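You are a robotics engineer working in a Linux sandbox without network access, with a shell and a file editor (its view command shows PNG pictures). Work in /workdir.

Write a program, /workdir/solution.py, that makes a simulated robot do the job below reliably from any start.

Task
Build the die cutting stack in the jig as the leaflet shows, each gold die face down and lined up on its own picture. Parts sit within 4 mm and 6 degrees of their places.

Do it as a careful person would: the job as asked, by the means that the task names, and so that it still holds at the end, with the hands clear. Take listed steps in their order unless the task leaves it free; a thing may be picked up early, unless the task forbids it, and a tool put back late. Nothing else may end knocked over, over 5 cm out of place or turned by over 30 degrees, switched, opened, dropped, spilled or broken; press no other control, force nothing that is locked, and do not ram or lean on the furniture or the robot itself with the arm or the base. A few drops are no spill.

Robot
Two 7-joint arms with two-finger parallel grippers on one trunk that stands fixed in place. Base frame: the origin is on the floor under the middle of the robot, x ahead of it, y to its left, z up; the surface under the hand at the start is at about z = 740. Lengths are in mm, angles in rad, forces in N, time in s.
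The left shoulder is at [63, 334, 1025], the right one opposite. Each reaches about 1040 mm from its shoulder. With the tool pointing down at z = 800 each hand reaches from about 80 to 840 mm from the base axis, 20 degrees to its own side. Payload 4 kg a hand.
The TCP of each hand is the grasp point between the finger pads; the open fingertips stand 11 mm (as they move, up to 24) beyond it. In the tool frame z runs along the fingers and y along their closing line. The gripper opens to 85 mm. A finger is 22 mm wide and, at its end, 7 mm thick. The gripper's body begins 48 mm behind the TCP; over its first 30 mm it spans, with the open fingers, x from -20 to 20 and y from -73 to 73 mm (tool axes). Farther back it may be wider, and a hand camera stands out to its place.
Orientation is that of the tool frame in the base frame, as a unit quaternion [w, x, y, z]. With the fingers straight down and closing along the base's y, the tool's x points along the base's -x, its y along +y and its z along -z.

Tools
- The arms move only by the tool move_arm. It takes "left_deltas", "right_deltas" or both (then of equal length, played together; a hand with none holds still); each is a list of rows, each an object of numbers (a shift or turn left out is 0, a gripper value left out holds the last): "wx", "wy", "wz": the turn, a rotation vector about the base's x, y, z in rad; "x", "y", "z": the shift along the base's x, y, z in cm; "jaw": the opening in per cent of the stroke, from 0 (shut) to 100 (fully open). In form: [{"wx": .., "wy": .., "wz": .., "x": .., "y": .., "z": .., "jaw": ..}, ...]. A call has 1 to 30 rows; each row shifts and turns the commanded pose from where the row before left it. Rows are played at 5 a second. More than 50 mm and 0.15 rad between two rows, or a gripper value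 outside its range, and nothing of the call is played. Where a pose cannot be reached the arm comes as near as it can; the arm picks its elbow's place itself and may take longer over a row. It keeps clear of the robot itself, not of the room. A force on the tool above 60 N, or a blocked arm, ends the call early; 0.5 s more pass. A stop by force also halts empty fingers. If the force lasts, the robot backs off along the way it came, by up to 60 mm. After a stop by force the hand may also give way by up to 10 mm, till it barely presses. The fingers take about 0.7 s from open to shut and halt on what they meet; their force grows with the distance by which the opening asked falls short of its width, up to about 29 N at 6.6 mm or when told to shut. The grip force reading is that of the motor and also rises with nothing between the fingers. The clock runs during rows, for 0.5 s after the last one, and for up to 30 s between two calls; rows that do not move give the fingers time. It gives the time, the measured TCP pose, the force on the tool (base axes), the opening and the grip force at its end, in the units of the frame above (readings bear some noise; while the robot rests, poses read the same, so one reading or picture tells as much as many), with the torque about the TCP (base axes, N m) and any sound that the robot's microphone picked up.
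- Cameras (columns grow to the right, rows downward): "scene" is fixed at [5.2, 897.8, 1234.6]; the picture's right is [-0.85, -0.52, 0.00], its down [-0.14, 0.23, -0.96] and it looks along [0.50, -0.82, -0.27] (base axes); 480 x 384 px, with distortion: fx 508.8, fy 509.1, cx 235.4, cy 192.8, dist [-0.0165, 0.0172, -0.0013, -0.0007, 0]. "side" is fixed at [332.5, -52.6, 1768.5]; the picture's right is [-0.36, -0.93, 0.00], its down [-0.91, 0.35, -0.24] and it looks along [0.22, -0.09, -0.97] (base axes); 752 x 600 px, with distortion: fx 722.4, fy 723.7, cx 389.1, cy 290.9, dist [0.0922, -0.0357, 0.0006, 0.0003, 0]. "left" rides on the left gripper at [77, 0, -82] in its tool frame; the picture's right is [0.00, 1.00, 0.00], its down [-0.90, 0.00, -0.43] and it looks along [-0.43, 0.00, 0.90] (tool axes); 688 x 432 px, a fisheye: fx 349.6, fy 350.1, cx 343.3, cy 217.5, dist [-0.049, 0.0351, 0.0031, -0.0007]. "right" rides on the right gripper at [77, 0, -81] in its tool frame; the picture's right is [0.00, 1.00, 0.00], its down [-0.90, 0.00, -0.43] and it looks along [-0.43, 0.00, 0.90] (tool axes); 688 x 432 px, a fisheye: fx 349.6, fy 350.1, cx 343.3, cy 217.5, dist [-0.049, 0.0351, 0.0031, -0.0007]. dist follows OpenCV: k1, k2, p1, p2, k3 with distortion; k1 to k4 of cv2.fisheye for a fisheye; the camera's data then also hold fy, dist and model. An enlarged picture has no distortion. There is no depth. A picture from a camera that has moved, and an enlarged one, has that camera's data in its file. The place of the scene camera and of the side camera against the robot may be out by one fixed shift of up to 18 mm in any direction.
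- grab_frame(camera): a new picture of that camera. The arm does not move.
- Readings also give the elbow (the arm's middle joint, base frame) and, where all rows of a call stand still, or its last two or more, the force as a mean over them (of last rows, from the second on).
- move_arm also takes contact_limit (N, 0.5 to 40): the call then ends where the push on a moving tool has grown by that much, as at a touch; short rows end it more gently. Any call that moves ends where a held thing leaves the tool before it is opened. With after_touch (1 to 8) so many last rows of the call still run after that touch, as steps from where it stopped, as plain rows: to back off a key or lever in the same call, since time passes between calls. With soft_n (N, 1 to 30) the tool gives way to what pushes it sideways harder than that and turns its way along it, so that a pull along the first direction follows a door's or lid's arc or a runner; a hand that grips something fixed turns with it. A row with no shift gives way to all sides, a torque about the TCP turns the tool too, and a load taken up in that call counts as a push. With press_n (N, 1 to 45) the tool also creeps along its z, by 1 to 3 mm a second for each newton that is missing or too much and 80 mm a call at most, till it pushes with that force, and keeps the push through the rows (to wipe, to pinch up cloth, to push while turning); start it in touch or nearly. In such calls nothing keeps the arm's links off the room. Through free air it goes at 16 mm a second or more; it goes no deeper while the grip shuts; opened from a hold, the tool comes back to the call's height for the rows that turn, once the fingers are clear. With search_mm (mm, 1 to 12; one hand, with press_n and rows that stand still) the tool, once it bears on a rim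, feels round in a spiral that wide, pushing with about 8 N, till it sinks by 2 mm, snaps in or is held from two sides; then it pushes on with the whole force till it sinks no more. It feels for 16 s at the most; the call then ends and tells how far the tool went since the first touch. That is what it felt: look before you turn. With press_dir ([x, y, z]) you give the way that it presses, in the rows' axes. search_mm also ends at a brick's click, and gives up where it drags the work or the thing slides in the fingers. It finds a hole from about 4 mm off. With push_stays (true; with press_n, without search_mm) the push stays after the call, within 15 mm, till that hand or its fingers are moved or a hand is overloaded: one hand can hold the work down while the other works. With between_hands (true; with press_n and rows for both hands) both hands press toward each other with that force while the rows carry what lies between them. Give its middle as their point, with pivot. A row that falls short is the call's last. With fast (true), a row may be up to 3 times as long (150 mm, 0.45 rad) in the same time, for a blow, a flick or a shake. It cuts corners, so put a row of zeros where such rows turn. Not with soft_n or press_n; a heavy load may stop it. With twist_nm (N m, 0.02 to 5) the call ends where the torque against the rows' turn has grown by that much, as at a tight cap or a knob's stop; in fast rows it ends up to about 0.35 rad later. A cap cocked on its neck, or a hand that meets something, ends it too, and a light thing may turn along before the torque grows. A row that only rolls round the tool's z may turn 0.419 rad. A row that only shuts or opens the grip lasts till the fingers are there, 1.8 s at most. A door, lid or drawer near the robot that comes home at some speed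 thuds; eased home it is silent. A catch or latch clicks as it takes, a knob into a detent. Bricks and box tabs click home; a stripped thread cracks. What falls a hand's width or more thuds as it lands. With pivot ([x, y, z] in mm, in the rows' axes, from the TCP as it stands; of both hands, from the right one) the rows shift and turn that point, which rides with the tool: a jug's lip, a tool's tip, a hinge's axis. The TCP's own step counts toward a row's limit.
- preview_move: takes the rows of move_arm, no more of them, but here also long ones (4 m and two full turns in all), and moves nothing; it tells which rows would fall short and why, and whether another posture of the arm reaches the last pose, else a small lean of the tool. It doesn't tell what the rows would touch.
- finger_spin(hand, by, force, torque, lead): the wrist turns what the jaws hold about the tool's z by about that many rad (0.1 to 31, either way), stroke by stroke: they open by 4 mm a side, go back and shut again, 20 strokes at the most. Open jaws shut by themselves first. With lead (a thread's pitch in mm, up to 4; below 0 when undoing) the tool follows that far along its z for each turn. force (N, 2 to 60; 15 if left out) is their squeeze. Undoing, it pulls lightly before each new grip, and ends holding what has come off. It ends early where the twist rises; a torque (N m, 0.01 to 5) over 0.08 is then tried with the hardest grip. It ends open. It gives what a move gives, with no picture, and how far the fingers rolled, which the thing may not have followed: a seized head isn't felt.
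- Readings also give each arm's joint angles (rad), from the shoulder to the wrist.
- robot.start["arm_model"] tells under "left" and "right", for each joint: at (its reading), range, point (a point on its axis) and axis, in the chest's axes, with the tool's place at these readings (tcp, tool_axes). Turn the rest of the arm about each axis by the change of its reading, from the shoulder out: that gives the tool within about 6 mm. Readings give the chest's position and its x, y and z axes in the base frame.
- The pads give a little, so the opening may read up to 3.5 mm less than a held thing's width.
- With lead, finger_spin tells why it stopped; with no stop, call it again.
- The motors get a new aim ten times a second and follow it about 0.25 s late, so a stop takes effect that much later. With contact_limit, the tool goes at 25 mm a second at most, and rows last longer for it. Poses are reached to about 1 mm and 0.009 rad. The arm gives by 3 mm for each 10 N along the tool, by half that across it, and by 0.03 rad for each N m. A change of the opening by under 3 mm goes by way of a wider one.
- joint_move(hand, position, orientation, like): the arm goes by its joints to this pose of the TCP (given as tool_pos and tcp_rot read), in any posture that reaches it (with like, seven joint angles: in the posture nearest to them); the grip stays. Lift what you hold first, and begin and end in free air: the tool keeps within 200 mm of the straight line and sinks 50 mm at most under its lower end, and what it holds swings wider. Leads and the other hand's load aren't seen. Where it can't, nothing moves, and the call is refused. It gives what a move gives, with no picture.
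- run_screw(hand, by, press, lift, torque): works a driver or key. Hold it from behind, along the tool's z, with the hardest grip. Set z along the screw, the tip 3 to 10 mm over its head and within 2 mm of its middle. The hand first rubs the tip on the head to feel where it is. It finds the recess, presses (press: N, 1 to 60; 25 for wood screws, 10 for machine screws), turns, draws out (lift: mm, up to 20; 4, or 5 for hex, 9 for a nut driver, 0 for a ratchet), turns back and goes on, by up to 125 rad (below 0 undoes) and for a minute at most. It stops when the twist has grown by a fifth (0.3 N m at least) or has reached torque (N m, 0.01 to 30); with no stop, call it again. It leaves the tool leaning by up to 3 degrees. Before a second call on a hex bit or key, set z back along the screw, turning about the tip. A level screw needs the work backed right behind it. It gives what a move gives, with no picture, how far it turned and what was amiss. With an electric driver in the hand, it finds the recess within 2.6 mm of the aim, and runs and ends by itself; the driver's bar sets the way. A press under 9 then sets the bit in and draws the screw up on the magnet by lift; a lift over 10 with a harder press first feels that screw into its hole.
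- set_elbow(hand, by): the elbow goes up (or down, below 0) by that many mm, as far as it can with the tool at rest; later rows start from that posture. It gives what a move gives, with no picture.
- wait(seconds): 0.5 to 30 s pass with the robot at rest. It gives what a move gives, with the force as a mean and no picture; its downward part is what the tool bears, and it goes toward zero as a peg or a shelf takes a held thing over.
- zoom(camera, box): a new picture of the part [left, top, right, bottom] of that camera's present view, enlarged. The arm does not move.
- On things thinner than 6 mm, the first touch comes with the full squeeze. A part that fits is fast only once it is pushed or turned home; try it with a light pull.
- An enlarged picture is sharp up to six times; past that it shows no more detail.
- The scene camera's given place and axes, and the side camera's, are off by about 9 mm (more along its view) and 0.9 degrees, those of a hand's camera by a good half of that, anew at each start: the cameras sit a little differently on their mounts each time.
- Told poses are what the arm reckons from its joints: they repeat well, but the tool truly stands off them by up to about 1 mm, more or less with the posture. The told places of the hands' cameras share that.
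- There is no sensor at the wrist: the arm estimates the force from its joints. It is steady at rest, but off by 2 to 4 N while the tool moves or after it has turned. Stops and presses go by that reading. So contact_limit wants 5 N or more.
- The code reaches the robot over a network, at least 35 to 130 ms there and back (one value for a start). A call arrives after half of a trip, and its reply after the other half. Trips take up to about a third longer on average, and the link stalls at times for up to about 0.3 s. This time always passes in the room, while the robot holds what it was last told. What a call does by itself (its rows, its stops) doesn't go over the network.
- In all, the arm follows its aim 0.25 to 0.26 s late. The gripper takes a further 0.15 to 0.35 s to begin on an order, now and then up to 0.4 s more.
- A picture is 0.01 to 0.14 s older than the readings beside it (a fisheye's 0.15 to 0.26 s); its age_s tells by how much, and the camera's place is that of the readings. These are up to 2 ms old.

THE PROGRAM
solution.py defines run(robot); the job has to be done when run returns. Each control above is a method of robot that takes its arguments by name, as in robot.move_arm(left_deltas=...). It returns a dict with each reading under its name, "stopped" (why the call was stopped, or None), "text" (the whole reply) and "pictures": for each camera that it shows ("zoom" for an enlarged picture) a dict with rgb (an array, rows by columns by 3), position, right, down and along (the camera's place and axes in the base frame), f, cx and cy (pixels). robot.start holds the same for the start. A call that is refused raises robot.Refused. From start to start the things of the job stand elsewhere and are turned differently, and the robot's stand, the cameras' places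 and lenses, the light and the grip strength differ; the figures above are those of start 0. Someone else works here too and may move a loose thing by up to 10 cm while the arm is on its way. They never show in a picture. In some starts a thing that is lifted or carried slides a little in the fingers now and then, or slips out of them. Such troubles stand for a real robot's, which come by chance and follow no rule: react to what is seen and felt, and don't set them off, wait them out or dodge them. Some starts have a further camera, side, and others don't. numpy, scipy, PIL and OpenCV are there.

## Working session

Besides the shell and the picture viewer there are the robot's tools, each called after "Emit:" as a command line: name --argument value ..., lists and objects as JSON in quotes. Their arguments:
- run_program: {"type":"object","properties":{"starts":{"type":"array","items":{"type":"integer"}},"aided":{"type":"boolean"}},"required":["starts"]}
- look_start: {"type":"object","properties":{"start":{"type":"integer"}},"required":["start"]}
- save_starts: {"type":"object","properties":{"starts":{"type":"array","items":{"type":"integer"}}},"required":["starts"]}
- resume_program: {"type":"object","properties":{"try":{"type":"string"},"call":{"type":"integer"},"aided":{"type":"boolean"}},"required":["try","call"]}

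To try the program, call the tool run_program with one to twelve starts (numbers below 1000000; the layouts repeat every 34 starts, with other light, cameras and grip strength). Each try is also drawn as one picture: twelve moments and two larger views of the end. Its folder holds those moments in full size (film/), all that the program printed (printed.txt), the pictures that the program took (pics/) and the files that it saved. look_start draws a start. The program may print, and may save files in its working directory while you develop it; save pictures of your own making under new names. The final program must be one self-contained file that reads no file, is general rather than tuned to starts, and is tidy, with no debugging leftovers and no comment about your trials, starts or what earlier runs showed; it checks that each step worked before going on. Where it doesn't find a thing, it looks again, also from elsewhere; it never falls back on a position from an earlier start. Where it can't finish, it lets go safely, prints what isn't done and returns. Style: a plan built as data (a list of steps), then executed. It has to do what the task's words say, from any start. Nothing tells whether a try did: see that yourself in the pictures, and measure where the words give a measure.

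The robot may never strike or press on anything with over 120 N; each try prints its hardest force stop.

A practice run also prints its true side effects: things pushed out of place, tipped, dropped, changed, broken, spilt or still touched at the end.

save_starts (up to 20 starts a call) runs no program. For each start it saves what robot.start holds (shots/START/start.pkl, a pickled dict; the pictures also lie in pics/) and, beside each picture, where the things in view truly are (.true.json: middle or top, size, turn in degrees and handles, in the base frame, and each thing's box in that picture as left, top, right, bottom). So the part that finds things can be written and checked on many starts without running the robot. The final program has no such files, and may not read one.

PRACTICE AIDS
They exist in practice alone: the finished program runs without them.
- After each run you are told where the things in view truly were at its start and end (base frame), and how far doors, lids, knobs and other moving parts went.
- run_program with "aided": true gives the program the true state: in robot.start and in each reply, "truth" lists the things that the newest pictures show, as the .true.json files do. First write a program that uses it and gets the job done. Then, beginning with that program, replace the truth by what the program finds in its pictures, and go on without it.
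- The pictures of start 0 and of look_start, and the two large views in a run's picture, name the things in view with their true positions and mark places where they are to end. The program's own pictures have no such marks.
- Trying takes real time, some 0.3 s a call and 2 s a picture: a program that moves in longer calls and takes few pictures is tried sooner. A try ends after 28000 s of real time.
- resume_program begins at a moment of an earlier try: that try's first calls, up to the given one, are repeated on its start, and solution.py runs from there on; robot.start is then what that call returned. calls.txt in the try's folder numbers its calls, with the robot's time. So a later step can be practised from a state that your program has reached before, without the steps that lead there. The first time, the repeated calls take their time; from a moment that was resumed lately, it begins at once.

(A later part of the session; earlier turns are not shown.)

Emit:
run_program --starts '[459,461,462,464,465,467,468,470,471,473,474,475]'

```text
start 459: the program ran to its end; ended at 296 s after 149 calls; force stops 0; side effects: none; picture: runs/050_start459/film.png
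truly, at the start (base frame, mm): green cutting plate middle [619.0, 92.0, 827.0], turned -62.0 degrees; garden topper sheet middle [642.0, 47.0, 826.0], turned -62.0 degrees; wild rose die middle [569.0, -465.0, 776.0], turned -70.0 degrees; butterfly die middle [737.0, -333.0, 776.0], turned -145.0 degrees; tulip die middle [575.0, -393.0, 776.0], turned -70.0 degrees; heart die middle [644.0, -469.0, 776.0], turned -122.0 degrees; teacup die middle [581.0, -322.0, 776.0], turned -60.0 degrees; bow die middle [652.0, -399.0, 776.0], turned -110.0 degrees; bluebird die middle [726.0, -478.0, 776.0], turned -75.0 degrees; oak leaf die middle [657.0, -328.0, 776.0], turned -90.0 degrees; gift tag die middle [733.0, -406.0, 776.0], turned -105.0 degrees; milky shim middle [595.0, 136.0, 827.0], turned -62.0 degrees; green cutting plate middle [572.0, 180.0, 827.0], turned -62.0 degrees; die board middle [654.0, -399.0, 758.0], turned -95.0 degrees; plate rack middle [608.0, 111.0, 759.0], turned -62.0 degrees
truly, at the end (base frame, mm): green cutting plate middle [655.0, -51.0, 788.0], turned -80.0 degrees; garden topper sheet middle [648.0, 54.0, 826.0], turned -63.0 degrees; wild rose die middle [569.0, -465.0, 776.0], turned -70.0 degrees; butterfly die middle [737.0, -333.0, 776.0], turned -145.0 degrees; tulip die middle [575.0, -393.0, 776.0], turned -70.0 degrees; heart die middle [644.0, -469.0, 776.0], turned -122.0 degrees; teacup die middle [581.0, -322.0, 776.0], turned -60.0 degrees; bow die middle [652.0, -399.0, 776.0], turned -110.0 degrees; bluebird die middle [726.0, -478.0, 776.0], turned -75.0 degrees; oak leaf die middle [657.0, -328.0, 776.0], turned -90.0 degrees; gift tag die middle [733.0, -406.0, 776.0], turned -105.0 degrees; milky shim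 middle [597.0, 138.0, 827.0], turned -61.0 degrees; green cutting plate middle [574.0, 180.0, 827.0], turned 116.0 degrees; die board middle [654.0, -399.0, 758.0], turned -95.0 degrees
Trying to lay the bottom plate: stopped in row 8 (right hand): the held thing left the too
Trying to lay the bottom plate: the green plate is neither in the rack nor in the jig
Trying to lay the bottom plate: the green plate is neither in the rack nor in the jig
Trying to lay the bottom plate: the green plate is neither in the rack nor in the jig
Trying to lay the bottom plate: the green plate is neither in the rack nor in the jig
Not done: lay the bottom plate; seat the bottom plate; feel the height of the bottom plate

start 461: the program ran to its end; ended at 665 s after 358 calls; force stops 0; side effects: none; picture: runs/050_start461/film.png
truly, at the start (base frame, mm): green cutting plate middle [675.0, 155.0, 827.0], turned -98.0 degrees; garden topper sheet middle [667.0, 105.0, 826.0], turned -98.0 degrees; wild rose die middle [572.0, -469.0, 776.0], turned -88.0 degrees; butterfly die middle [774.0, -398.0, 776.0], turned -163.0 degrees; tulip die middle [601.0, -403.0, 776.0], turned -88.0 degrees; heart die middle [642.0, -497.0, 776.0], turned -140.0 degrees; teacup die middle [630.0, -337.0, 776.0], turned -78.0 degrees; bow die middle [672.0, -433.0, 776.0], turned -128.0 degrees; bluebird die middle [716.0, -532.0, 776.0], turned -93.0 degrees; oak leaf die middle [700.0, -367.0, 776.0], turned -108.0 degrees; gift tag die middle [746.0, -466.0, 776.0], turned -123.0 degrees; milky shim middle [682.0, 204.0, 827.0], turned -98.0 degrees; green cutting plate middle [689.0, 254.0, 827.0], turned -98.0 degrees; die board middle [673.0, -434.0, 758.0],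 turned -113.0 degrees; plate rack middle [678.0, 177.0, 759.0], turned -98.0 degrees; ink cube middle [598.0, -710.0, 750.0], turned -100.0 degrees
truly, at the end (base frame, mm): green cutting plate middle [683.0, -109.0, 792.0], turned -90.0 degrees; garden topper sheet middle [684.0, -110.0, 793.0], turned -90.0 degrees; wild rose die middle [731.0, -60.0, 794.0], turned -89.0 degrees; butterfly die middle [731.0, -107.0, 794.0], turned -110.0 degrees; tulip die middle [731.0, -158.0, 794.0], turned -73.0 degrees; heart die middle [683.0, -61.0, 794.0], turned -103.0 degrees; teacup die middle [682.0, -109.0, 794.0], turned -91.0 degrees; bow die middle [683.0, -158.0, 794.0], turned -80.0 degrees; bluebird die middle [636.0, -63.0, 794.0], turned -88.0 degrees; oak leaf die middle [635.0, -108.0, 794.0], turned -126.0 degrees; gift tag die middle [639.0, -155.0, 794.0], turned -65.0 degrees; milky shim middle [683.0, -109.0, 795.0], turned -90.0 degrees; green cutting plate middle [683.0, -109.0, 797.0], turned -90.0 degrees; die board middle [673.0, -434.0, 758.0], turned -113.0 degrees
The stack is built.

start 462: the program ran to its end; ended at 596 s after 333 calls; force stops 0; side effects: none; picture: runs/050_start462/film.png
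truly, at the start (base frame, mm): green cutting plate middle [698.0, 213.0, 827.0], turned -90.0 degrees; garden topper sheet middle [698.0, 163.0, 826.0], turned -90.0 degrees; wild rose die middle [531.0, -435.0, 776.0], turned -54.0 degrees; butterfly die middle [657.0, -263.0, 776.0], turned -129.0 degrees; tulip die middle [517.0, -364.0, 776.0], turned -54.0 degrees; heart die middle [604.0, -419.0, 776.0], turned -106.0 degrees; teacup die middle [504.0, -294.0, 776.0], turned -44.0 degrees; bow die middle [593.0, -349.0, 776.0], turned -94.0 degrees; bluebird die middle [685.0, -405.0, 776.0], turned -59.0 degrees; oak leaf die middle [579.0, -279.0, 776.0], turned -74.0 degrees; gift tag die middle [672.0, -334.0, 776.0], turned -89.0 degrees; milky shim middle [698.0, 263.0, 827.0], turned -90.0 degrees; green cutting plate middle [698.0, 313.0, 827.0], turned -90.0 degrees; plate rack middle [698.0, 235.0, 759.0], turned -90.0 degrees; die board middle [594.0, -349.0, 758.0], turned -79.0 degrees; die stack leaflet middle [892.0, -34.0, 873.0], turned -91.0 degrees
truly, at the end (base frame, mm): green cutting plate middle [633.0, -59.0, 792.0], turned -90.0 degrees; garden topper sheet middle [633.0, -59.0, 793.0], turned -90.0 degrees; wild rose die middle [680.0, -10.0, 794.0], turned -90.0 degrees; butterfly die middle [681.0, -58.0, 794.0], turned -111.0 degrees; tulip die middle [679.0, -107.0, 794.0], turned -75.0 degrees; heart die middle [631.0, -11.0, 794.0], turned -103.0 degrees; teacup die middle [634.0, -58.0, 794.0], turned -90.0 degrees; bow die middle [633.0, -109.0, 794.0], turned -80.0 degrees; bluebird die middle [586.0, -12.0, 794.0], turned -88.0 degrees; oak leaf die middle [585.0, -56.0, 794.0], turned -126.0 degrees; gift tag die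 middle [586.0, -105.0, 794.0], turned -64.0 degrees; milky shim middle [633.0, -59.0, 795.0], turned -90.0 degrees; green cutting plate middle [633.0, -59.0, 797.0], turned -90.0 degrees; die board middle [594.0, -349.0, 758.0], turned -79.0 degrees; ink cube middle [548.0, -660.0, 750.0], turned -100.0 degrees
The stack is built.

start 464: the program ran to its end; ended at 631 s after 352 calls; force stops 0; side effects: none; picture: runs/050_start464/film.png
truly, at the start (base frame, mm): green cutting plate middle [599.0, 152.0, 827.0], turned -94.0 degrees; garden topper sheet middle [596.0, 102.0, 826.0], turned -94.0 degrees; wild rose die middle [410.0, -422.0, 776.0], turned -81.0 degrees; butterfly die middle [601.0, -327.0, 776.0], turned -156.0 degrees; tulip die middle [430.0, -353.0, 776.0], turned -81.0 degrees; heart die middle [483.0, -441.0, 776.0], turned -133.0 degrees; teacup die middle [451.0, -284.0, 776.0], turned -71.0 degrees; bow die middle [505.0, -374.0, 776.0], turned -121.0 degrees; bluebird die middle [561.0, -467.0, 776.0], turned -86.0 degrees; oak leaf die middle [524.0, -305.0, 776.0], turned -101.0 degrees; gift tag die middle [582.0, -397.0, 776.0], turned -116.0 degrees; milky shim middle [603.0, 202.0, 827.0], turned -94.0 degrees; green cutting plate middle [606.0, 252.0, 827.0], turned -94.0 degrees; die board middle [506.0, -375.0, 758.0], turned -106.0 degrees; plate rack middle [601.0, 175.0, 759.0], turned -94.0 degrees
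truly, at the end (base frame, mm): green cutting plate middle [584.0, -61.0, 792.0], turned -90.0 degrees; garden topper sheet middle [583.0, -62.0, 793.0], turned -90.0 degrees; wild rose die middle [630.0, -14.0, 794.0], turned -91.0 degrees; butterfly die middle [632.0, -60.0, 794.0], turned -111.0 degrees; tulip die middle [630.0, -109.0, 794.0], turned -74.0 degrees; heart die middle [582.0, -13.0, 794.0], turned -103.0 degrees; teacup die middle [583.0, -60.0, 794.0], turned -90.0 degrees; bow die middle [583.0, -110.0, 794.0], turned -80.0 degrees; bluebird die middle [536.0, -14.0, 794.0], turned -90.0 degrees; oak leaf die middle [535.0, -59.0, 794.0], turned -126.0 degrees; gift tag die middle [538.0, -108.0, 794.0], turned -67.0 degrees; milky shim middle [584.0, -59.0, 795.0], turned -90.0 degrees; green cutting plate middle [583.0, -59.0, 797.0], turned -90.0 degrees; die board middle [506.0, -375.0, 758.0], turned -106.0 degrees; ink cube middle [498.0, -660.0, 750.0], turned -100.0 degrees
The stack is built.

start 465: the program ran to its end; ended at 611 s after 325 calls; force stops 0; side effects: none; picture: runs/050_start465/film.png
truly, at the start (base frame, mm): green cutting plate middle [657.0, 49.0, 827.0], turned -87.0 degrees; garden topper sheet middle [659.0, -1.0, 826.0], turned -87.0 degrees; wild rose die middle [587.0, -583.0, 776.0], turned -53.0 degrees; butterfly die middle [709.0, -408.0, 776.0], turned -128.0 degrees; tulip die middle [571.0, -513.0, 776.0], turned -53.0 degrees; heart die middle [660.0, -565.0, 776.0], turned -105.0 degrees; teacup die middle [557.0, -442.0, 776.0], turned -43.0 degrees; bow die middle [647.0, -495.0, 776.0], turned -93.0 degrees; bluebird die middle [741.0, -549.0, 776.0], turned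 -58.0 degrees; oak leaf die middle [631.0, -426.0, 776.0], turned -73.0 degrees; gift tag die middle [726.0, -479.0, 776.0], turned -88.0 degrees; milky shim middle [654.0, 99.0, 827.0], turned -87.0 degrees; green cutting plate middle [652.0, 149.0, 827.0], turned -87.0 degrees; plate rack middle [656.0, 71.0, 759.0], turned -87.0 degrees; die board middle [648.0, -495.0, 758.0], turned -78.0 degrees
truly, at the end (base frame, mm): green cutting plate middle [734.0, -210.0, 792.0], turned -90.0 degrees; garden topper sheet middle [732.0, -210.0, 793.0], turned -90.0 degrees; wild rose die middle [779.0, -162.0, 794.0], turned -90.0 degrees; butterfly die middle [779.0, -209.0, 794.0], turned -109.0 degrees; tulip die middle [779.0, -258.0, 794.0], turned -75.0 degrees; heart die middle [731.0, -162.0, 794.0], turned -102.0 degrees; teacup die middle [732.0, -210.0, 794.0], turned -90.0 degrees; bow die middle [732.0, -260.0, 794.0], turned -79.0 degrees; bluebird die middle [683.0, -165.0, 794.0], turned -88.0 degrees; oak leaf die middle [683.0, -208.0, 794.0], turned -126.0 degrees; gift tag die middle [685.0, -257.0, 794.0], turned -64.0 degrees; milky shim middle [732.0, -209.0, 795.0], turned -90.0 degrees; green cutting plate middle [733.0, -209.0, 797.0], turned -90.0 degrees; die board middle [648.0, -495.0, 758.0], turned -78.0 degrees
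The stack is built.

start 467: the program ran to its end; ended at 625 s after 362 calls; force stops 0; side effects: none; picture: runs/050_start467/film.png
truly, at the start (base frame, mm): green cutting plate middle [611.0, 272.0, 827.0], turned -60.0 degrees; garden topper sheet middle [636.0, 228.0, 826.0], turned -60.0 degrees; wild rose die middle [523.0, -322.0, 776.0], turned -68.0 degrees; butterfly die middle [687.0, -185.0, 776.0], turned -143.0 degrees; tulip die middle [527.0, -250.0, 776.0], turned -68.0 degrees; heart die middle [599.0, -324.0, 776.0], turned -120.0 degrees; teacup die middle [531.0, -178.0, 776.0], turned -58.0 degrees; bow die middle [604.0, -253.0, 776.0], turned -108.0 degrees; bluebird die middle [681.0, -330.0, 776.0], turned -73.0 degrees; oak leaf die middle [607.0, -182.0, 776.0], turned -88.0 degrees; gift tag die middle [685.0, -258.0, 776.0], turned -103.0 degrees; milky shim middle [586.0, 315.0, 827.0], turned -60.0 degrees; green cutting plate middle [561.0, 359.0, 827.0], turned -60.0 degrees; die board middle [606.0, -254.0, 758.0], turned -93.0 degrees; plate rack middle [600.0, 291.0, 759.0], turned -60.0 degrees
truly, at the end (base frame, mm): green cutting plate middle [582.0, -9.0, 792.0], turned -90.0 degrees; garden topper sheet middle [582.0, -10.0, 793.0], turned -90.0 degrees; wild rose die middle [629.0, 40.0, 794.0], turned -90.0 degrees; butterfly die middle [629.0, -8.0, 794.0], turned -110.0 degrees; tulip die middle [629.0, -57.0, 794.0], turned -74.0 degrees; heart die middle [579.0, 38.0, 794.0], turned -102.0 degrees; teacup die middle [583.0, -9.0, 794.0], turned -90.0 degrees; bow die middle [583.0, -58.0, 794.0], turned -80.0 degrees; bluebird die middle [533.0, 37.0, 794.0], turned -88.0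 degrees; oak leaf die middle [533.0, -7.0, 794.0], turned -126.0 degrees; gift tag die middle [536.0, -56.0, 794.0], turned -64.0 degrees; milky shim middle [583.0, -9.0, 795.0], turned -90.0 degrees; green cutting plate middle [583.0, -9.0, 797.0], turned -90.0 degrees; ink cube middle [498.0, -610.0, 750.0], turned -100.0 degrees; plate rack middle [599.0, 293.0, 759.0], turned -60.0 degrees; sequin tin middle [608.0, -605.0, 751.0], turned -90.0 degrees
The stack is built.

start 468: the program ran to its end; ended at 678 s after 364 calls; force stops 0; side effects: none; picture: runs/050_start468/film.png
truly, at the start (base frame, mm): green cutting plate middle [598.0, 62.0, 827.0], turned -60.0 degrees; garden topper sheet middle [623.0, 18.0, 826.0], turned -60.0 degrees; wild rose die middle [520.0, -566.0, 776.0], turned -53.0 degrees; butterfly die middle [643.0, -392.0, 776.0], turned -128.0 degrees; tulip die middle [505.0, -496.0, 776.0], turned -53.0 degrees; heart die middle [593.0, -548.0, 776.0], turned -105.0 degrees; teacup die middle [490.0, -425.0, 776.0], turned -43.0 degrees; bow die middle [580.0, -479.0, 776.0], turned -93.0 degrees; bluebird die middle [674.0, -533.0, 776.0], turned -58.0 degrees; oak leaf die middle [564.0, -409.0, 776.0], turned -73.0 degrees; gift tag die middle [659.0, -462.0, 776.0], turned -88.0 degrees; milky shim middle [573.0, 105.0, 827.0], turned -60.0 degrees; green cutting plate middle [547.0, 148.0, 827.0], turned -60.0 degrees; plate rack middle [586.0, 81.0, 759.0], turned -60.0 degrees; die board middle [582.0, -479.0, 758.0], turned -78.0 degrees
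truly, at the end (base frame, mm): green cutting plate middle [633.0, -159.0, 792.0], turned -90.0 degrees; garden topper sheet middle [633.0, -160.0, 793.0], turned -90.0 degrees; wild rose die middle [680.0, -112.0, 794.0], turned -90.0 degrees; butterfly die middle [680.0, -157.0, 794.0], turned -110.0 degrees; tulip die middle [680.0, -207.0, 794.0], turned -74.0 degrees; heart die middle [631.0, -110.0, 794.0], turned -102.0 degrees; teacup die middle [633.0, -160.0, 794.0], turned -91.0 degrees; bow die middle [632.0, -207.0, 794.0], turned -79.0 degrees; bluebird die middle [585.0, -113.0, 794.0], turned -88.0 degrees; oak leaf die middle [585.0, -158.0, 794.0], turned -127.0 degrees; gift tag die middle [586.0, -206.0, 794.0], turned -65.0 degrees; milky shim middle [633.0, -159.0, 795.0], turned -90.0 degrees; green cutting plate middle [633.0, -160.0, 797.0], turned -90.0 degrees; die board middle [582.0, -479.0, 758.0], turned -78.0 degrees
The stack is built.

start 470: the program ran to its end; ended at 609 s after 349 calls; force stops 0; side effects: none; picture: runs/050_start470/film.png
truly, at the start (base frame, mm): green cutting plate middle [543.0, 299.0, 827.0], turned -101.0 degrees; garden topper sheet middle [533.0, 250.0, 826.0], turned -101.0 degrees; wild rose die middle [461.0, -348.0, 776.0], turned -74.0 degrees; butterfly die middle [638.0, -229.0, 776.0], turned -149.0 degrees; tulip die middle [472.0, -277.0, 776.0], turned -74.0 degrees; heart die middle [536.0, -358.0, 776.0], turned -126.0 degrees; teacup die middle [484.0, -206.0, 776.0], turned -64.0 degrees; bow die middle [549.0, -288.0, 776.0], turned -114.0 degrees; bluebird die middle [617.0, -373.0, 776.0], turned -79.0 degrees; oak leaf die middle [559.0, -218.0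, 776.0], turned -94.0 degrees; gift tag die middle [629.0, -301.0, 776.0], turned -109.0 degrees; milky shim middle [552.0, 348.0, 827.0], turned -101.0 degrees; green cutting plate middle [561.0, 397.0, 827.0], turned -101.0 degrees; plate rack middle [547.0, 321.0, 759.0], turned -101.0 degrees; die board middle [550.0, -289.0, 758.0], turned -99.0 degrees; die stack leaflet middle [835.0, 19.0, 873.0], turned -94.0 degrees
truly, at the end (base frame, mm): green cutting plate middle [583.0, -10.0, 792.0], turned -90.0 degrees; garden topper sheet middle [584.0, -10.0, 793.0], turned -90.0 degrees; wild rose die middle [631.0, 39.0, 794.0], turned -90.0 degrees; butterfly die middle [632.0, -8.0, 794.0], turned -110.0 degrees; tulip die middle [631.0, -58.0, 794.0], turned -75.0 degrees; heart die middle [582.0, 38.0, 794.0], turned -103.0 degrees; teacup die middle [583.0, -9.0, 794.0], turned -90.0 degrees; bow die middle [583.0, -59.0, 794.0], turned -80.0 degrees; bluebird die middle [535.0, 37.0, 794.0], turned -88.0 degrees; oak leaf die middle [535.0, -7.0, 794.0], turned -126.0 degrees; gift tag die middle [537.0, -58.0, 794.0], turned -65.0 degrees; milky shim middle [583.0, -9.0, 795.0], turned -90.0 degrees; green cutting plate middle [583.0, -9.0, 797.0], turned -90.0 degrees; plate rack middle [547.0, 321.0, 759.0], turned -101.0 degrees; ink cube middle [498.0, -610.0, 750.0], turned -100.0 degrees; die board middle [550.0, -289.0, 758.0], turned -99.0 degrees
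The stack is built.

start 471: the program ran to its end; ended at 607 s after 341 calls; force stops 0; side effects: none; picture: runs/050_start471/film.png
truly, at the start (base frame, mm): green cutting plate middle [602.0, 164.0, 827.0], turned -86.0 degrees; garden topper sheet middle [605.0, 114.0, 826.0], turned -86.0 degrees; wild rose die middle [506.0, -426.0, 776.0], turned -67.0 degrees; butterfly die middle [668.0, -286.0, 776.0], turned -142.0 degrees; tulip die middle [509.0, -354.0, 776.0], turned -67.0 degrees; heart die middle [582.0, -426.0, 776.0], turned -119.0 degrees; teacup die middle [512.0, -282.0, 776.0], turned -57.0 degrees; bow die middle [586.0, -356.0, 776.0], turned -107.0 degrees; bluebird die middle [664.0, -432.0, 776.0], turned -72.0 degrees; oak leaf die middle [588.0, -284.0, 776.0], turned -87.0 degrees; gift tag die middle [667.0, -359.0, 776.0], turned -102.0 degrees; milky shim middle [598.0, 214.0, 827.0], turned -86.0 degrees; green cutting plate middle [595.0, 264.0, 827.0], turned -86.0 degrees; plate rack middle [600.0, 186.0, 759.0], turned -86.0 degrees; die board middle [588.0, -356.0, 758.0], turned -92.0 degrees
truly, at the end (base frame, mm): green cutting plate middle [633.0, -109.0, 792.0], turned -90.0 degrees; garden topper sheet middle [634.0, -110.0, 793.0], turned -90.0 degrees; wild rose die middle [681.0, -62.0, 794.0], turned -90.0 degrees; butterfly die middle [681.0, -107.0, 794.0], turned -110.0 degrees; tulip die middle [681.0, -156.0, 794.0], turned -75.0 degrees; heart die middle [632.0, -59.0, 794.0], turned -102.0 degrees; teacup die middle [633.0, -110.0, 794.0], turned -89.0 degrees; bow die middle [633.0, -159.0, 794.0], turned -79.0 degrees; bluebird die middle [585.0, -63.0, 794.0],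 turned -89.0 degrees; oak leaf die middle [585.0, -107.0, 794.0], turned -126.0 degrees; gift tag die middle [588.0, -156.0, 794.0], turned -65.0 degrees; milky shim middle [633.0, -109.0, 795.0], turned -90.0 degrees; green cutting plate middle [632.0, -109.0, 797.0], turned -90.0 degrees; die board middle [588.0, -356.0, 758.0], turned -92.0 degrees
The stack is built.

start 473: the program ran to its end; ended at 197 s after 130 calls; force stops 0; side effects: none; picture: runs/050_start473/film.png
truly, at the start (base frame, mm): green cutting plate middle [565.0, 143.0, 827.0], turned -122.0 degrees; garden topper sheet middle [539.0, 101.0, 826.0], turned -122.0 degrees; wild rose die middle [582.0, -490.0, 776.0], turned -65.0 degrees; butterfly die middle [738.0, -344.0, 776.0], turned -140.0 degrees; tulip die middle [582.0, -418.0, 776.0], turned -65.0 degrees; heart die middle [657.0, -487.0, 776.0], turned -117.0 degrees; teacup die middle [582.0, -346.0, 776.0], turned -55.0 degrees; bow die middle [659.0, -417.0, 776.0], turned -105.0 degrees; bluebird die middle [739.0, -489.0, 776.0], turned -70.0 degrees; oak leaf die middle [658.0, -345.0, 776.0], turned -85.0 degrees; gift tag die middle [740.0, -417.0, 776.0], turned -100.0 degrees; milky shim middle [591.0, 186.0, 827.0], turned -122.0 degrees; green cutting plate middle [618.0, 228.0, 827.0], turned -122.0 degrees; plate rack middle [577.0, 162.0, 759.0], turned -122.0 degrees; die board middle [660.0, -417.0, 758.0], turned -90.0 degrees
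truly, at the end (base frame, mm): green cutting plate middle [565.0, 143.0, 827.0], turned -122.0 degrees; garden topper sheet middle [539.0, 101.0, 826.0], turned -122.0 degrees; wild rose die middle [582.0, -490.0, 776.0], turned -65.0 degrees; butterfly die middle [738.0, -344.0, 776.0], turned -140.0 degrees; tulip die middle [582.0, -418.0, 776.0], turned -65.0 degrees; heart die middle [657.0, -487.0, 776.0], turned -117.0 degrees; teacup die middle [582.0, -346.0, 776.0], turned -55.0 degrees; bow die middle [659.0, -417.0, 776.0], turned -105.0 degrees; bluebird die middle [739.0, -489.0, 776.0], turned -70.0 degrees; oak leaf die middle [658.0, -345.0, 776.0], turned -85.0 degrees; gift tag die middle [740.0, -417.0, 776.0], turned -100.0 degrees; milky shim middle [591.0, 186.0, 827.0], turned -122.0 degrees; green cutting plate middle [618.0, 228.0, 827.0], turned -122.0 degrees; die board middle [660.0, -417.0, 758.0], turned -90.0 degrees
Trying to find the jig and calibrate the cameras on it: the right camera does not show the
Trying to find the jig and calibrate the cameras on it: the right camera does not show the
Trying to find the jig and calibrate the cameras on it: the right camera does not show the
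Trying to find the jig and calibrate the cameras on it: the right camera does not show the
Trying to find the jig and calibrate the cameras on it: the right camera does not show the
Not done: find the jig and calibrate the cameras on it; lay the bottom plate; seat the bot

start 474: the program ran to its end; ended at 632 s after 352 calls; force stops 0; side effects: none; picture: runs/050_start474/film.png
truly, at the start (base frame, mm): green cutting plate middle [647.0, 120.0, 827.0], turned -76.0 degrees; garden topper sheet middle [659.0, 71.0, 826.0], turned -76.0 degrees; wild rose die middle [494.0, -443.0, 776.0], turned -78.0 degrees; butterfly die middle [679.0, -338.0, 776.0], turned -153.0 degrees; tulip die middle [510.0, -373.0, 776.0], turned -78.0 degrees; heart die middle [568.0, -458.0, 776.0], turned -130.0 degrees; teacup die middle [527.0, -303.0, 776.0], turned -68.0 degrees; bow die middle [586.0, -390.0, 776.0], turned -118.0 degrees; bluebird die middle [647.0, -479.0, 776.0], turned -83.0 degrees; oak leaf die middle [601.0, -320.0, 776.0], turned -98.0 degrees; gift tag die middle [664.0, -409.0, 776.0], turned -113.0 degrees; milky shim middle [635.0, 168.0, 827.0], turned -76.0 degrees; green cutting plate middle [623.0, 217.0, 827.0], turned -76.0 degrees; die board middle [587.0, -391.0, 758.0], turned -103.0 degrees; plate rack middle [642.0, 142.0, 759.0], turned -76.0 degrees
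truly, at the end (base frame, mm): green cutting plate middle [634.0, -110.0, 792.0], turned -90.0 degrees; garden topper sheet middle [633.0, -111.0, 793.0], turned -90.0 degrees; wild rose die middle [679.0, -63.0, 794.0], turned -90.0 degrees; butterfly die middle [682.0, -109.0, 794.0], turned -110.0 degrees; tulip die middle [681.0, -158.0, 794.0], turned -74.0 degrees; heart die middle [632.0, -62.0, 794.0], turned -102.0 degrees; teacup die middle [634.0, -111.0, 794.0], turned -89.0 degrees; bow die middle [634.0, -158.0, 794.0], turned -79.0 degrees; bluebird die middle [585.0, -63.0, 794.0], turned -89.0 degrees; oak leaf die middle [585.0, -109.0, 794.0], turned -127.0 degrees; gift tag die middle [589.0, -158.0, 794.0], turned -65.0 degrees; milky shim middle [633.0, -109.0, 795.0], turned -90.0 degrees; green cutting plate middle [633.0, -109.0, 797.0], turned -90.0 degrees; die board middle [587.0, -391.0, 758.0], turned -103.0 degrees
The stack is built.

start 475: the program ran to its end; ended at 596 s after 335 calls; force stops 0; side effects: none; picture: runs/050_start475/film.png
truly, at the start (base frame, mm): green cutting plate middle [656.0, 189.0, 827.0], turned -93.0 degrees; garden topper sheet middle [653.0, 139.0, 826.0], turned -93.0 degrees; wild rose die middle [602.0, -361.0, 776.0], turned -63.0 degrees; butterfly die middle [753.0, -210.0, 776.0], turned -138.0 degrees; tulip die middle [599.0, -289.0, 776.0], turned -63.0 degrees; heart die middle [677.0, -356.0, 776.0], turned -115.0 degrees; teacup die middle [597.0, -217.0, 776.0], turned -53.0 degrees; bow die middle [677.0, -285.0, 776.0], turned -103.0 degrees; bluebird die middle [760.0, -355.0, 776.0], turned -68.0 degrees; oak leaf die middle [673.0, -214.0, 776.0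], turned -83.0 degrees; gift tag die middle [758.0, -283.0, 776.0], turned -98.0 degrees; milky shim middle [659.0, 239.0, 827.0], turned -93.0 degrees; green cutting plate middle [661.0, 289.0, 827.0], turned -93.0 degrees; die board middle [678.0, -286.0, 758.0], turned -88.0 degrees
truly, at the end (base frame, mm): green cutting plate middle [684.0, -9.0, 792.0], turned -90.0 degrees; garden topper sheet middle [683.0, -10.0, 793.0], turned -90.0 degrees; wild rose die middle [732.0, 40.0, 794.0], turned -90.0 degrees; butterfly die middle [731.0, -9.0, 794.0], turned -109.0 degrees; tulip die middle [731.0, -57.0, 794.0], turned -74.0 degrees; heart die middle [682.0, 38.0, 794.0], turned -103.0 degrees; teacup die middle [683.0, -10.0, 794.0], turned -90.0 degrees; bow die middle [683.0, -60.0, 794.0], turned -80.0 degrees; bluebird die middle [635.0, 39.0, 794.0], turned -88.0 degrees; oak leaf die middle [635.0, -7.0, 794.0], turned -126.0 degrees; gift tag die middle [637.0, -56.0, 794.0], turned -63.0 degrees; milky shim middle [683.0, -9.0, 795.0], turned -90.0 degrees; green cutting plate middle [683.0, -10.0, 797.0], turned -90.0 degrees; ink cube middle [598.0, -610.0, 750.0], turned -100.0 degrees
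The stack is built.
```

```bash
cd /workdir; grep -i cal runs/050_start473/log.txt | head -40; ls runs/050_start473/pics | head -80; cat runs/050_start473/printed.txt
```

```text
STEP 0 find the jig and calibrate the cameras on it 0.0 0.57
  18 cal right [ 416.   -109.4   789.28   -0.      0.   -179.94] [ 5.74  6.01 -1.81 -0.34  0.18 -0.17] [0.36 0.4  0.32 0.35 0.35 1.  ]
PRINT Trying to find the jig and calibrate the cameras on it: the right camera does not show the jig clearly
STEP 26 find the jig and calibrate the cameras on it 44.2 2.08
  44 cal right [ 416.11 -109.32  789.52   -0.     -0.    179.87] [ 5.3   6.24 -2.12 -0.32  0.2   0.01] [0.36 0.44 0.32 0.35 0.35 1.  ]
PRINT Trying to find the jig and calibrate the cameras on it: the right camera does not show the jig clearly
STEP 52 find the jig and calibrate the cameras on it 82.5 3.25
  70 cal right [ 415.91 -109.52  790.03    0.      0.   -179.97] [ 5.8   6.04 -2.6  -0.37  0.14 -0.12] [0.36 0.43 0.33 0.37 0.32 1.  ]
PRINT Trying to find the jig and calibrate the cameras on it: the right camera does not show the jig clearly
STEP 78 find the jig and calibrate the cameras on it 120.4 4.34
  96 cal right [ 415.99 -109.46  790.14   -0.      0.   -179.96] [ 6.02  5.56 -2.79 -0.44  0.1  -0.13] [0.36 0.47 0.34 0.38 0.3  1.  ]
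PRINT Trying to find the jig and calibrate the cameras on it: the right camera does not show the jig clearly
STEP 104 find the jig and calibrate the cameras on it 158.7 5.6
  122 cal right [ 415.66 -109.28  789.97    0.     -0.    179.92] [ 6.34  5.94 -2.7  -0.35 -0.07  0.05] [0.36 0.42 0.32 0.34 0.32 1.  ]
PRINT Trying to find the jig and calibrate the cameras on it: the right camera does not show the jig clearly
PRINT Not done: find the jig and calibrate the cameras on it; lay the bottom plate; seat the bottom plate; feel the height of the bottom plate; lay the topper sheet; centre the topper sheet; set the tulip die on its picture; set the butterfly die on its picture; set the wild rose die on its picture; set the bow die on its picture; set the teacup die on its picture; set the heart die on its picture; set the gift tag die on its picture; set the oak leaf die on its picture; set the bluebird die on its picture; check all dies; lay the shim; seat the shim; lay the top plate; seat the top plate; check the finished stack
000_left.json
000_left.png
000_right.json
000_right.png
000_scene.json
000_scene.png
000_side.json
000_side.png
008_zoom.json
008_zoom.png
010_zoom.json
010_zoom.png
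012_zoom.json
012_zoom.png
015_zoom.json
015_zoom.png
017_zoom.json
017_zoom.png
020_zoom.json
020_zoom.png
022_zoom.json
022_zoom.png
040_zoom.json
040_zoom.png
042_zoom.json
042_zoom.png
044_zoom.json
044_zoom.png
047_zoom.json
047_zoom.png
049_zoom.json
049_zoom.png
052_zoom.json
052_zoom.png
054_zoom.json
054_zoom.png
072_zoom.json
072_zoom.png
074_zoom.json
074_zoom.png
076_zoom.json
076_zoom.png
079_zoom.json
079_zoom.png
081_zoom.json
081_zoom.png
084_zoom.json
084_zoom.png
086_zoom.json
086_zoom.png
103_zoom.json
103_zoom.png
105_zoom.json
105_zoom.png
107_zoom.json
107_zoom.png
110_zoom.json
110_zoom.png
112_zoom.json
112_zoom.png
114_zoom.json
114_zoom.png
117_zoom.json
117_zoom.png
133_zoom.json
133_zoom.png
135_zoom.json
135_zoom.png
137_zoom.json
137_zoom.png
140_zoom.json
140_zoom.png
142_zoom.json
142_zoom.png
144_zoom.json
144_zoom.png
146_zoom.json
146_zoom.png
Trying to find the jig and calibrate the cameras on it: the right camera does not show the
Trying to find the jig and calibrate the cameras on it: the right camera does not show the
Trying to find the jig and calibrate the cameras on it: the right camera does not show the
Trying to find the jig and calibrate the cameras on it: the right camera does not show the
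Trying to find the jig and calibrate the cameras on it: the right camera does not show the
Not done: find the jig and calibrate the cameras on it; lay the bottom plate; seat the bot
```

```bash
cd /workdir; cat src/40_jig* src/60_job*
```

```text
# ---------------------------------------------------------------- seeing the jig

def prism(profile, axis, start, end):
    """Corners and edge samples of a profile of (across, z) drawn out along x (0) or y (1)."""
    faces = [np.insert(np.array(profile, float), axis, at, 1) for at in (start, end)]
    edges = [polygon_edges(face, 3.0, 1.5) for face in faces]
    edges += [segment(a, b, 3.0, 1.5) for a, b in zip(*faces)]
    return np.vstack(faces), np.vstack(edges)


def jig_solids():
    """The corner posts and the arrow as convex solids, with samples of their edges."""
    def wall(axis):
        return [(POCKET[axis], 0), (POCKET[axis], WALL_HEIGHT),
                (POCKET[axis] + LEAD_IN, POST_HEIGHT), (POST_OUTER[axis], POST_HEIGHT),
                (POST_OUTER[axis], 0)]

    foot = [(POST_INNER[1], -LEDGE_HEIGHT), (POST_INNER[1], 0),
            (POST_OUTER[1], 0), (POST_OUTER[1], -LEDGE_HEIGHT)]
    post = [prism(foot, 0, POST_INNER[0], POST_OUTER[0]),
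            prism(wall(1), 0, POST_INNER[0], POST_OUTER[0]),
            prism(wall(0), 1, POST_INNER[1], POCKET[1])]
    arrow = at_height(ARROW, -LEDGE_HEIGHT)
    solids, edges = [arrow], [polygon_edges(arrow, 2.0, 2.0)]
    for (corners, samples), x, y in product(post, (1, -1), (1, -1)):
        solids.append(corners * [x, y, 1])
        edges.append(samples * [x, y, 1, x, y, 1])
    return solids, np.vstack(edges)


def spot_jig(view):
    """The jig's rough pose from its four teal posts and its red arrow, or None."""
    raster = Raster(shift(*WORK_CENTRE, TABLE_Z + JIG_BASE + LEDGE_HEIGHT), 480, 3.0)

    def tint(height, first, second, full):
        image = raster.picture(view, height)[0]
        excess = (image[..., first].min(-1) - image[..., second].max(-1)) / (image.max(-1) + 20)
        return cv2.blur(np.clip(excess / full, 0, 1), (3, 3))[..., None]

    teal, red = tint(0, [1, 2], [0], 0.15), tint(-LEDGE_HEIGHT, [0], [1, 2], 0.5)
    x, y = (POST_INNER + POST_OUTER) / 2
    posts = np.array([(x * i, y * j, 0, 0.25 if i * j else -0.15)
                      for i, j in product((-1, 0, 1), repeat=2)])
    arrow = at_height(ARROW.mean(0, keepdims=True))

    def score(yaw):
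        return (raster.correlate(teal, carry(turn(z=yaw), posts[:, :3]), posts[:, 3:])
                * raster.correlate(red, carry(turn(z=yaw), arrow), [[1.0]]))

    best, = raster.peaks(score, np.arange(-180, 180, 3))
    return best.pose if best.share > 0.5 else None


def pad_edges(gap):
    """Samples of the finger pads' outline as the hand's own camera sees it, in the tool frame."""
    tip, inner, side = tip_reach(gap), gap / 2, PAD_WIDTH / 2
    outer, corner = inner + PAD_THICKNESS, tip - PAD_ROUNDING
    corners = np.array([(side, outer, tip - 9), (side, outer, corner), (side, inner, corner),
                        (4, inner, tip - 1), (-4, inner, tip - 1), (-side, inner, corner),
                        (-side, inner, tip - 36)])
    edges = np.vstack([segment(a, b, 0.4, 1.0) for a, b in zip(corners, corners[1:])])
    return np.vstack([edges, edges * [1, -1, 1, -1, 1, -1]])


def fit_jig(views, pad_view, pads, jig, mount):
    """Refines the jig's pose and the camera's mount together; also tells how well they fit.

    `pad_view` shows the finger pads' edges `pads`. Each view of the jig may be a little off.
    """
    solids, edges = jig_solids()
    views = [*views, pad_view]
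    spread = [20, 20, 5, 0.001, 0.001, 5, 6, 6, 6, 0.7, 0.7, 0.7] + [0.4] * 3 * (len(views) - 1)

    def place(values, k):
        camera = views[k].pose
        remount = camera @ inv(nudge(values[6:])) @ inv(camera)
        if views[k] is pad_view:
            return remount
        return remount @ jig @ nudge(values) @ shift(*values[12 + 3 * k:15 + 3 * k])

    for reaches in ([12], [8], [5], [3], [2], [2, 1, 0.7]):
        models = []
        for view in views:
            view.pose = view.told @ mount
            side = silhouette(view, carry_edges(jig, edges), [carry(jig, s) for s in solids])
            models.append(np.c_[edges[:, :3], edges[:, 3:] * side[:, None]][side != 0])
        fit = fit_edges(views, models[:-1] + [pads], place, spread, reaches, brightening)
        jig, mount = jig @ nudge(fit.values), mount @ nudge(fit.values[6:])
    return jig, mount, fit.shares


# ---------------------------------------------------------------- getting ready

class Job:
    """The two hands, and what has been seen of the work so far."""

    def __init__(self, robot):
        self.left, self.right = Hand(robot, "left"), Hand(robot, "right")
        self.sheet = shift(z=SHEET_LEVEL + SHEET.thickness / 2)
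        self.drawn_at = {}
        self.board_view = None

    def both_look(self, target, radius):
        return [self.left.look(target, radius, self.right),
                self.right.look(target, radius, self.left)]

    def clear_hands(self):
        """Both hands let go of what they may hold and go home."""
        self.board_view = None
        for hand in sorted((self.right, self.left), key=lambda hand: bool(hand.way_down)):
            with suppress(hand.robot.Refused):
                hand.let_go()
                hand.swing_home()


def find_jig(hand):
    for across, eye in ((0, (-75, 125, 405)), (-120, (-150, 0, 400)), (150, (-100, -150, 420))):
        target = (WORK_CENTRE[0], WORK_CENTRE[1] + across, TABLE_Z + 40)
        hand.move(hand.viewpoint(target, eye, -60), jaw=STROKE)
        jig = spot_jig(hand.look(target, 400))
        if jig is not None:
            return jig
    raise Trouble("the jig was not found")


def measure_jig(hand, jig):
    """Looks at the jig from five places; gives its pose and corrects the camera's mount."""
    views = []
    for x, y, z, yaw in ((-175, -100, 345, 30), (-50, -20, 295, 20), (25, -10, 310, 160),
                         (0, 140, 300, 90), (0, -80, 290, 90)):
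        hand.move(hand.viewpoint(jig[:3, 3], (x, y * hand.sign, z), yaw * hand.sign), jaw=STROKE)
        views.append(hand.look(jig[:3, 3], 185))
    hand.set_jaw(30)
    pad_view = hand.snap(carry(hand.pose, (0, 0, 10)), 35)
    pads = carry_edges(hand.pose, pad_edges(hand.gap))
    jig, mount, shares = fit_jig(views, pad_view, pads, jig, hand.mount)
    DEBUG('cal', hand.side, six(jig), six(mount), shares)
    if np.median(shares) < 0.55 or shares[-1] < 0.6:
        raise Trouble(f"the {hand.side} camera does not show the jig clearly")
    hand.mount = mount
    hand.move(hand.home, jaw=STROKE)
    return jig


def calibrate(job):
    """Each hand measures the jig for itself and from then on works in the jig's frame."""
    job.left.swing_home()
    job.right.swing_home()
    by_right = measure_jig(job.right, find_jig(job.right))
    by_left = measure_jig(job.left, by_right)
    job.right.adopt_frame(by_right)
    job.left.adopt_frame(by_left)
```

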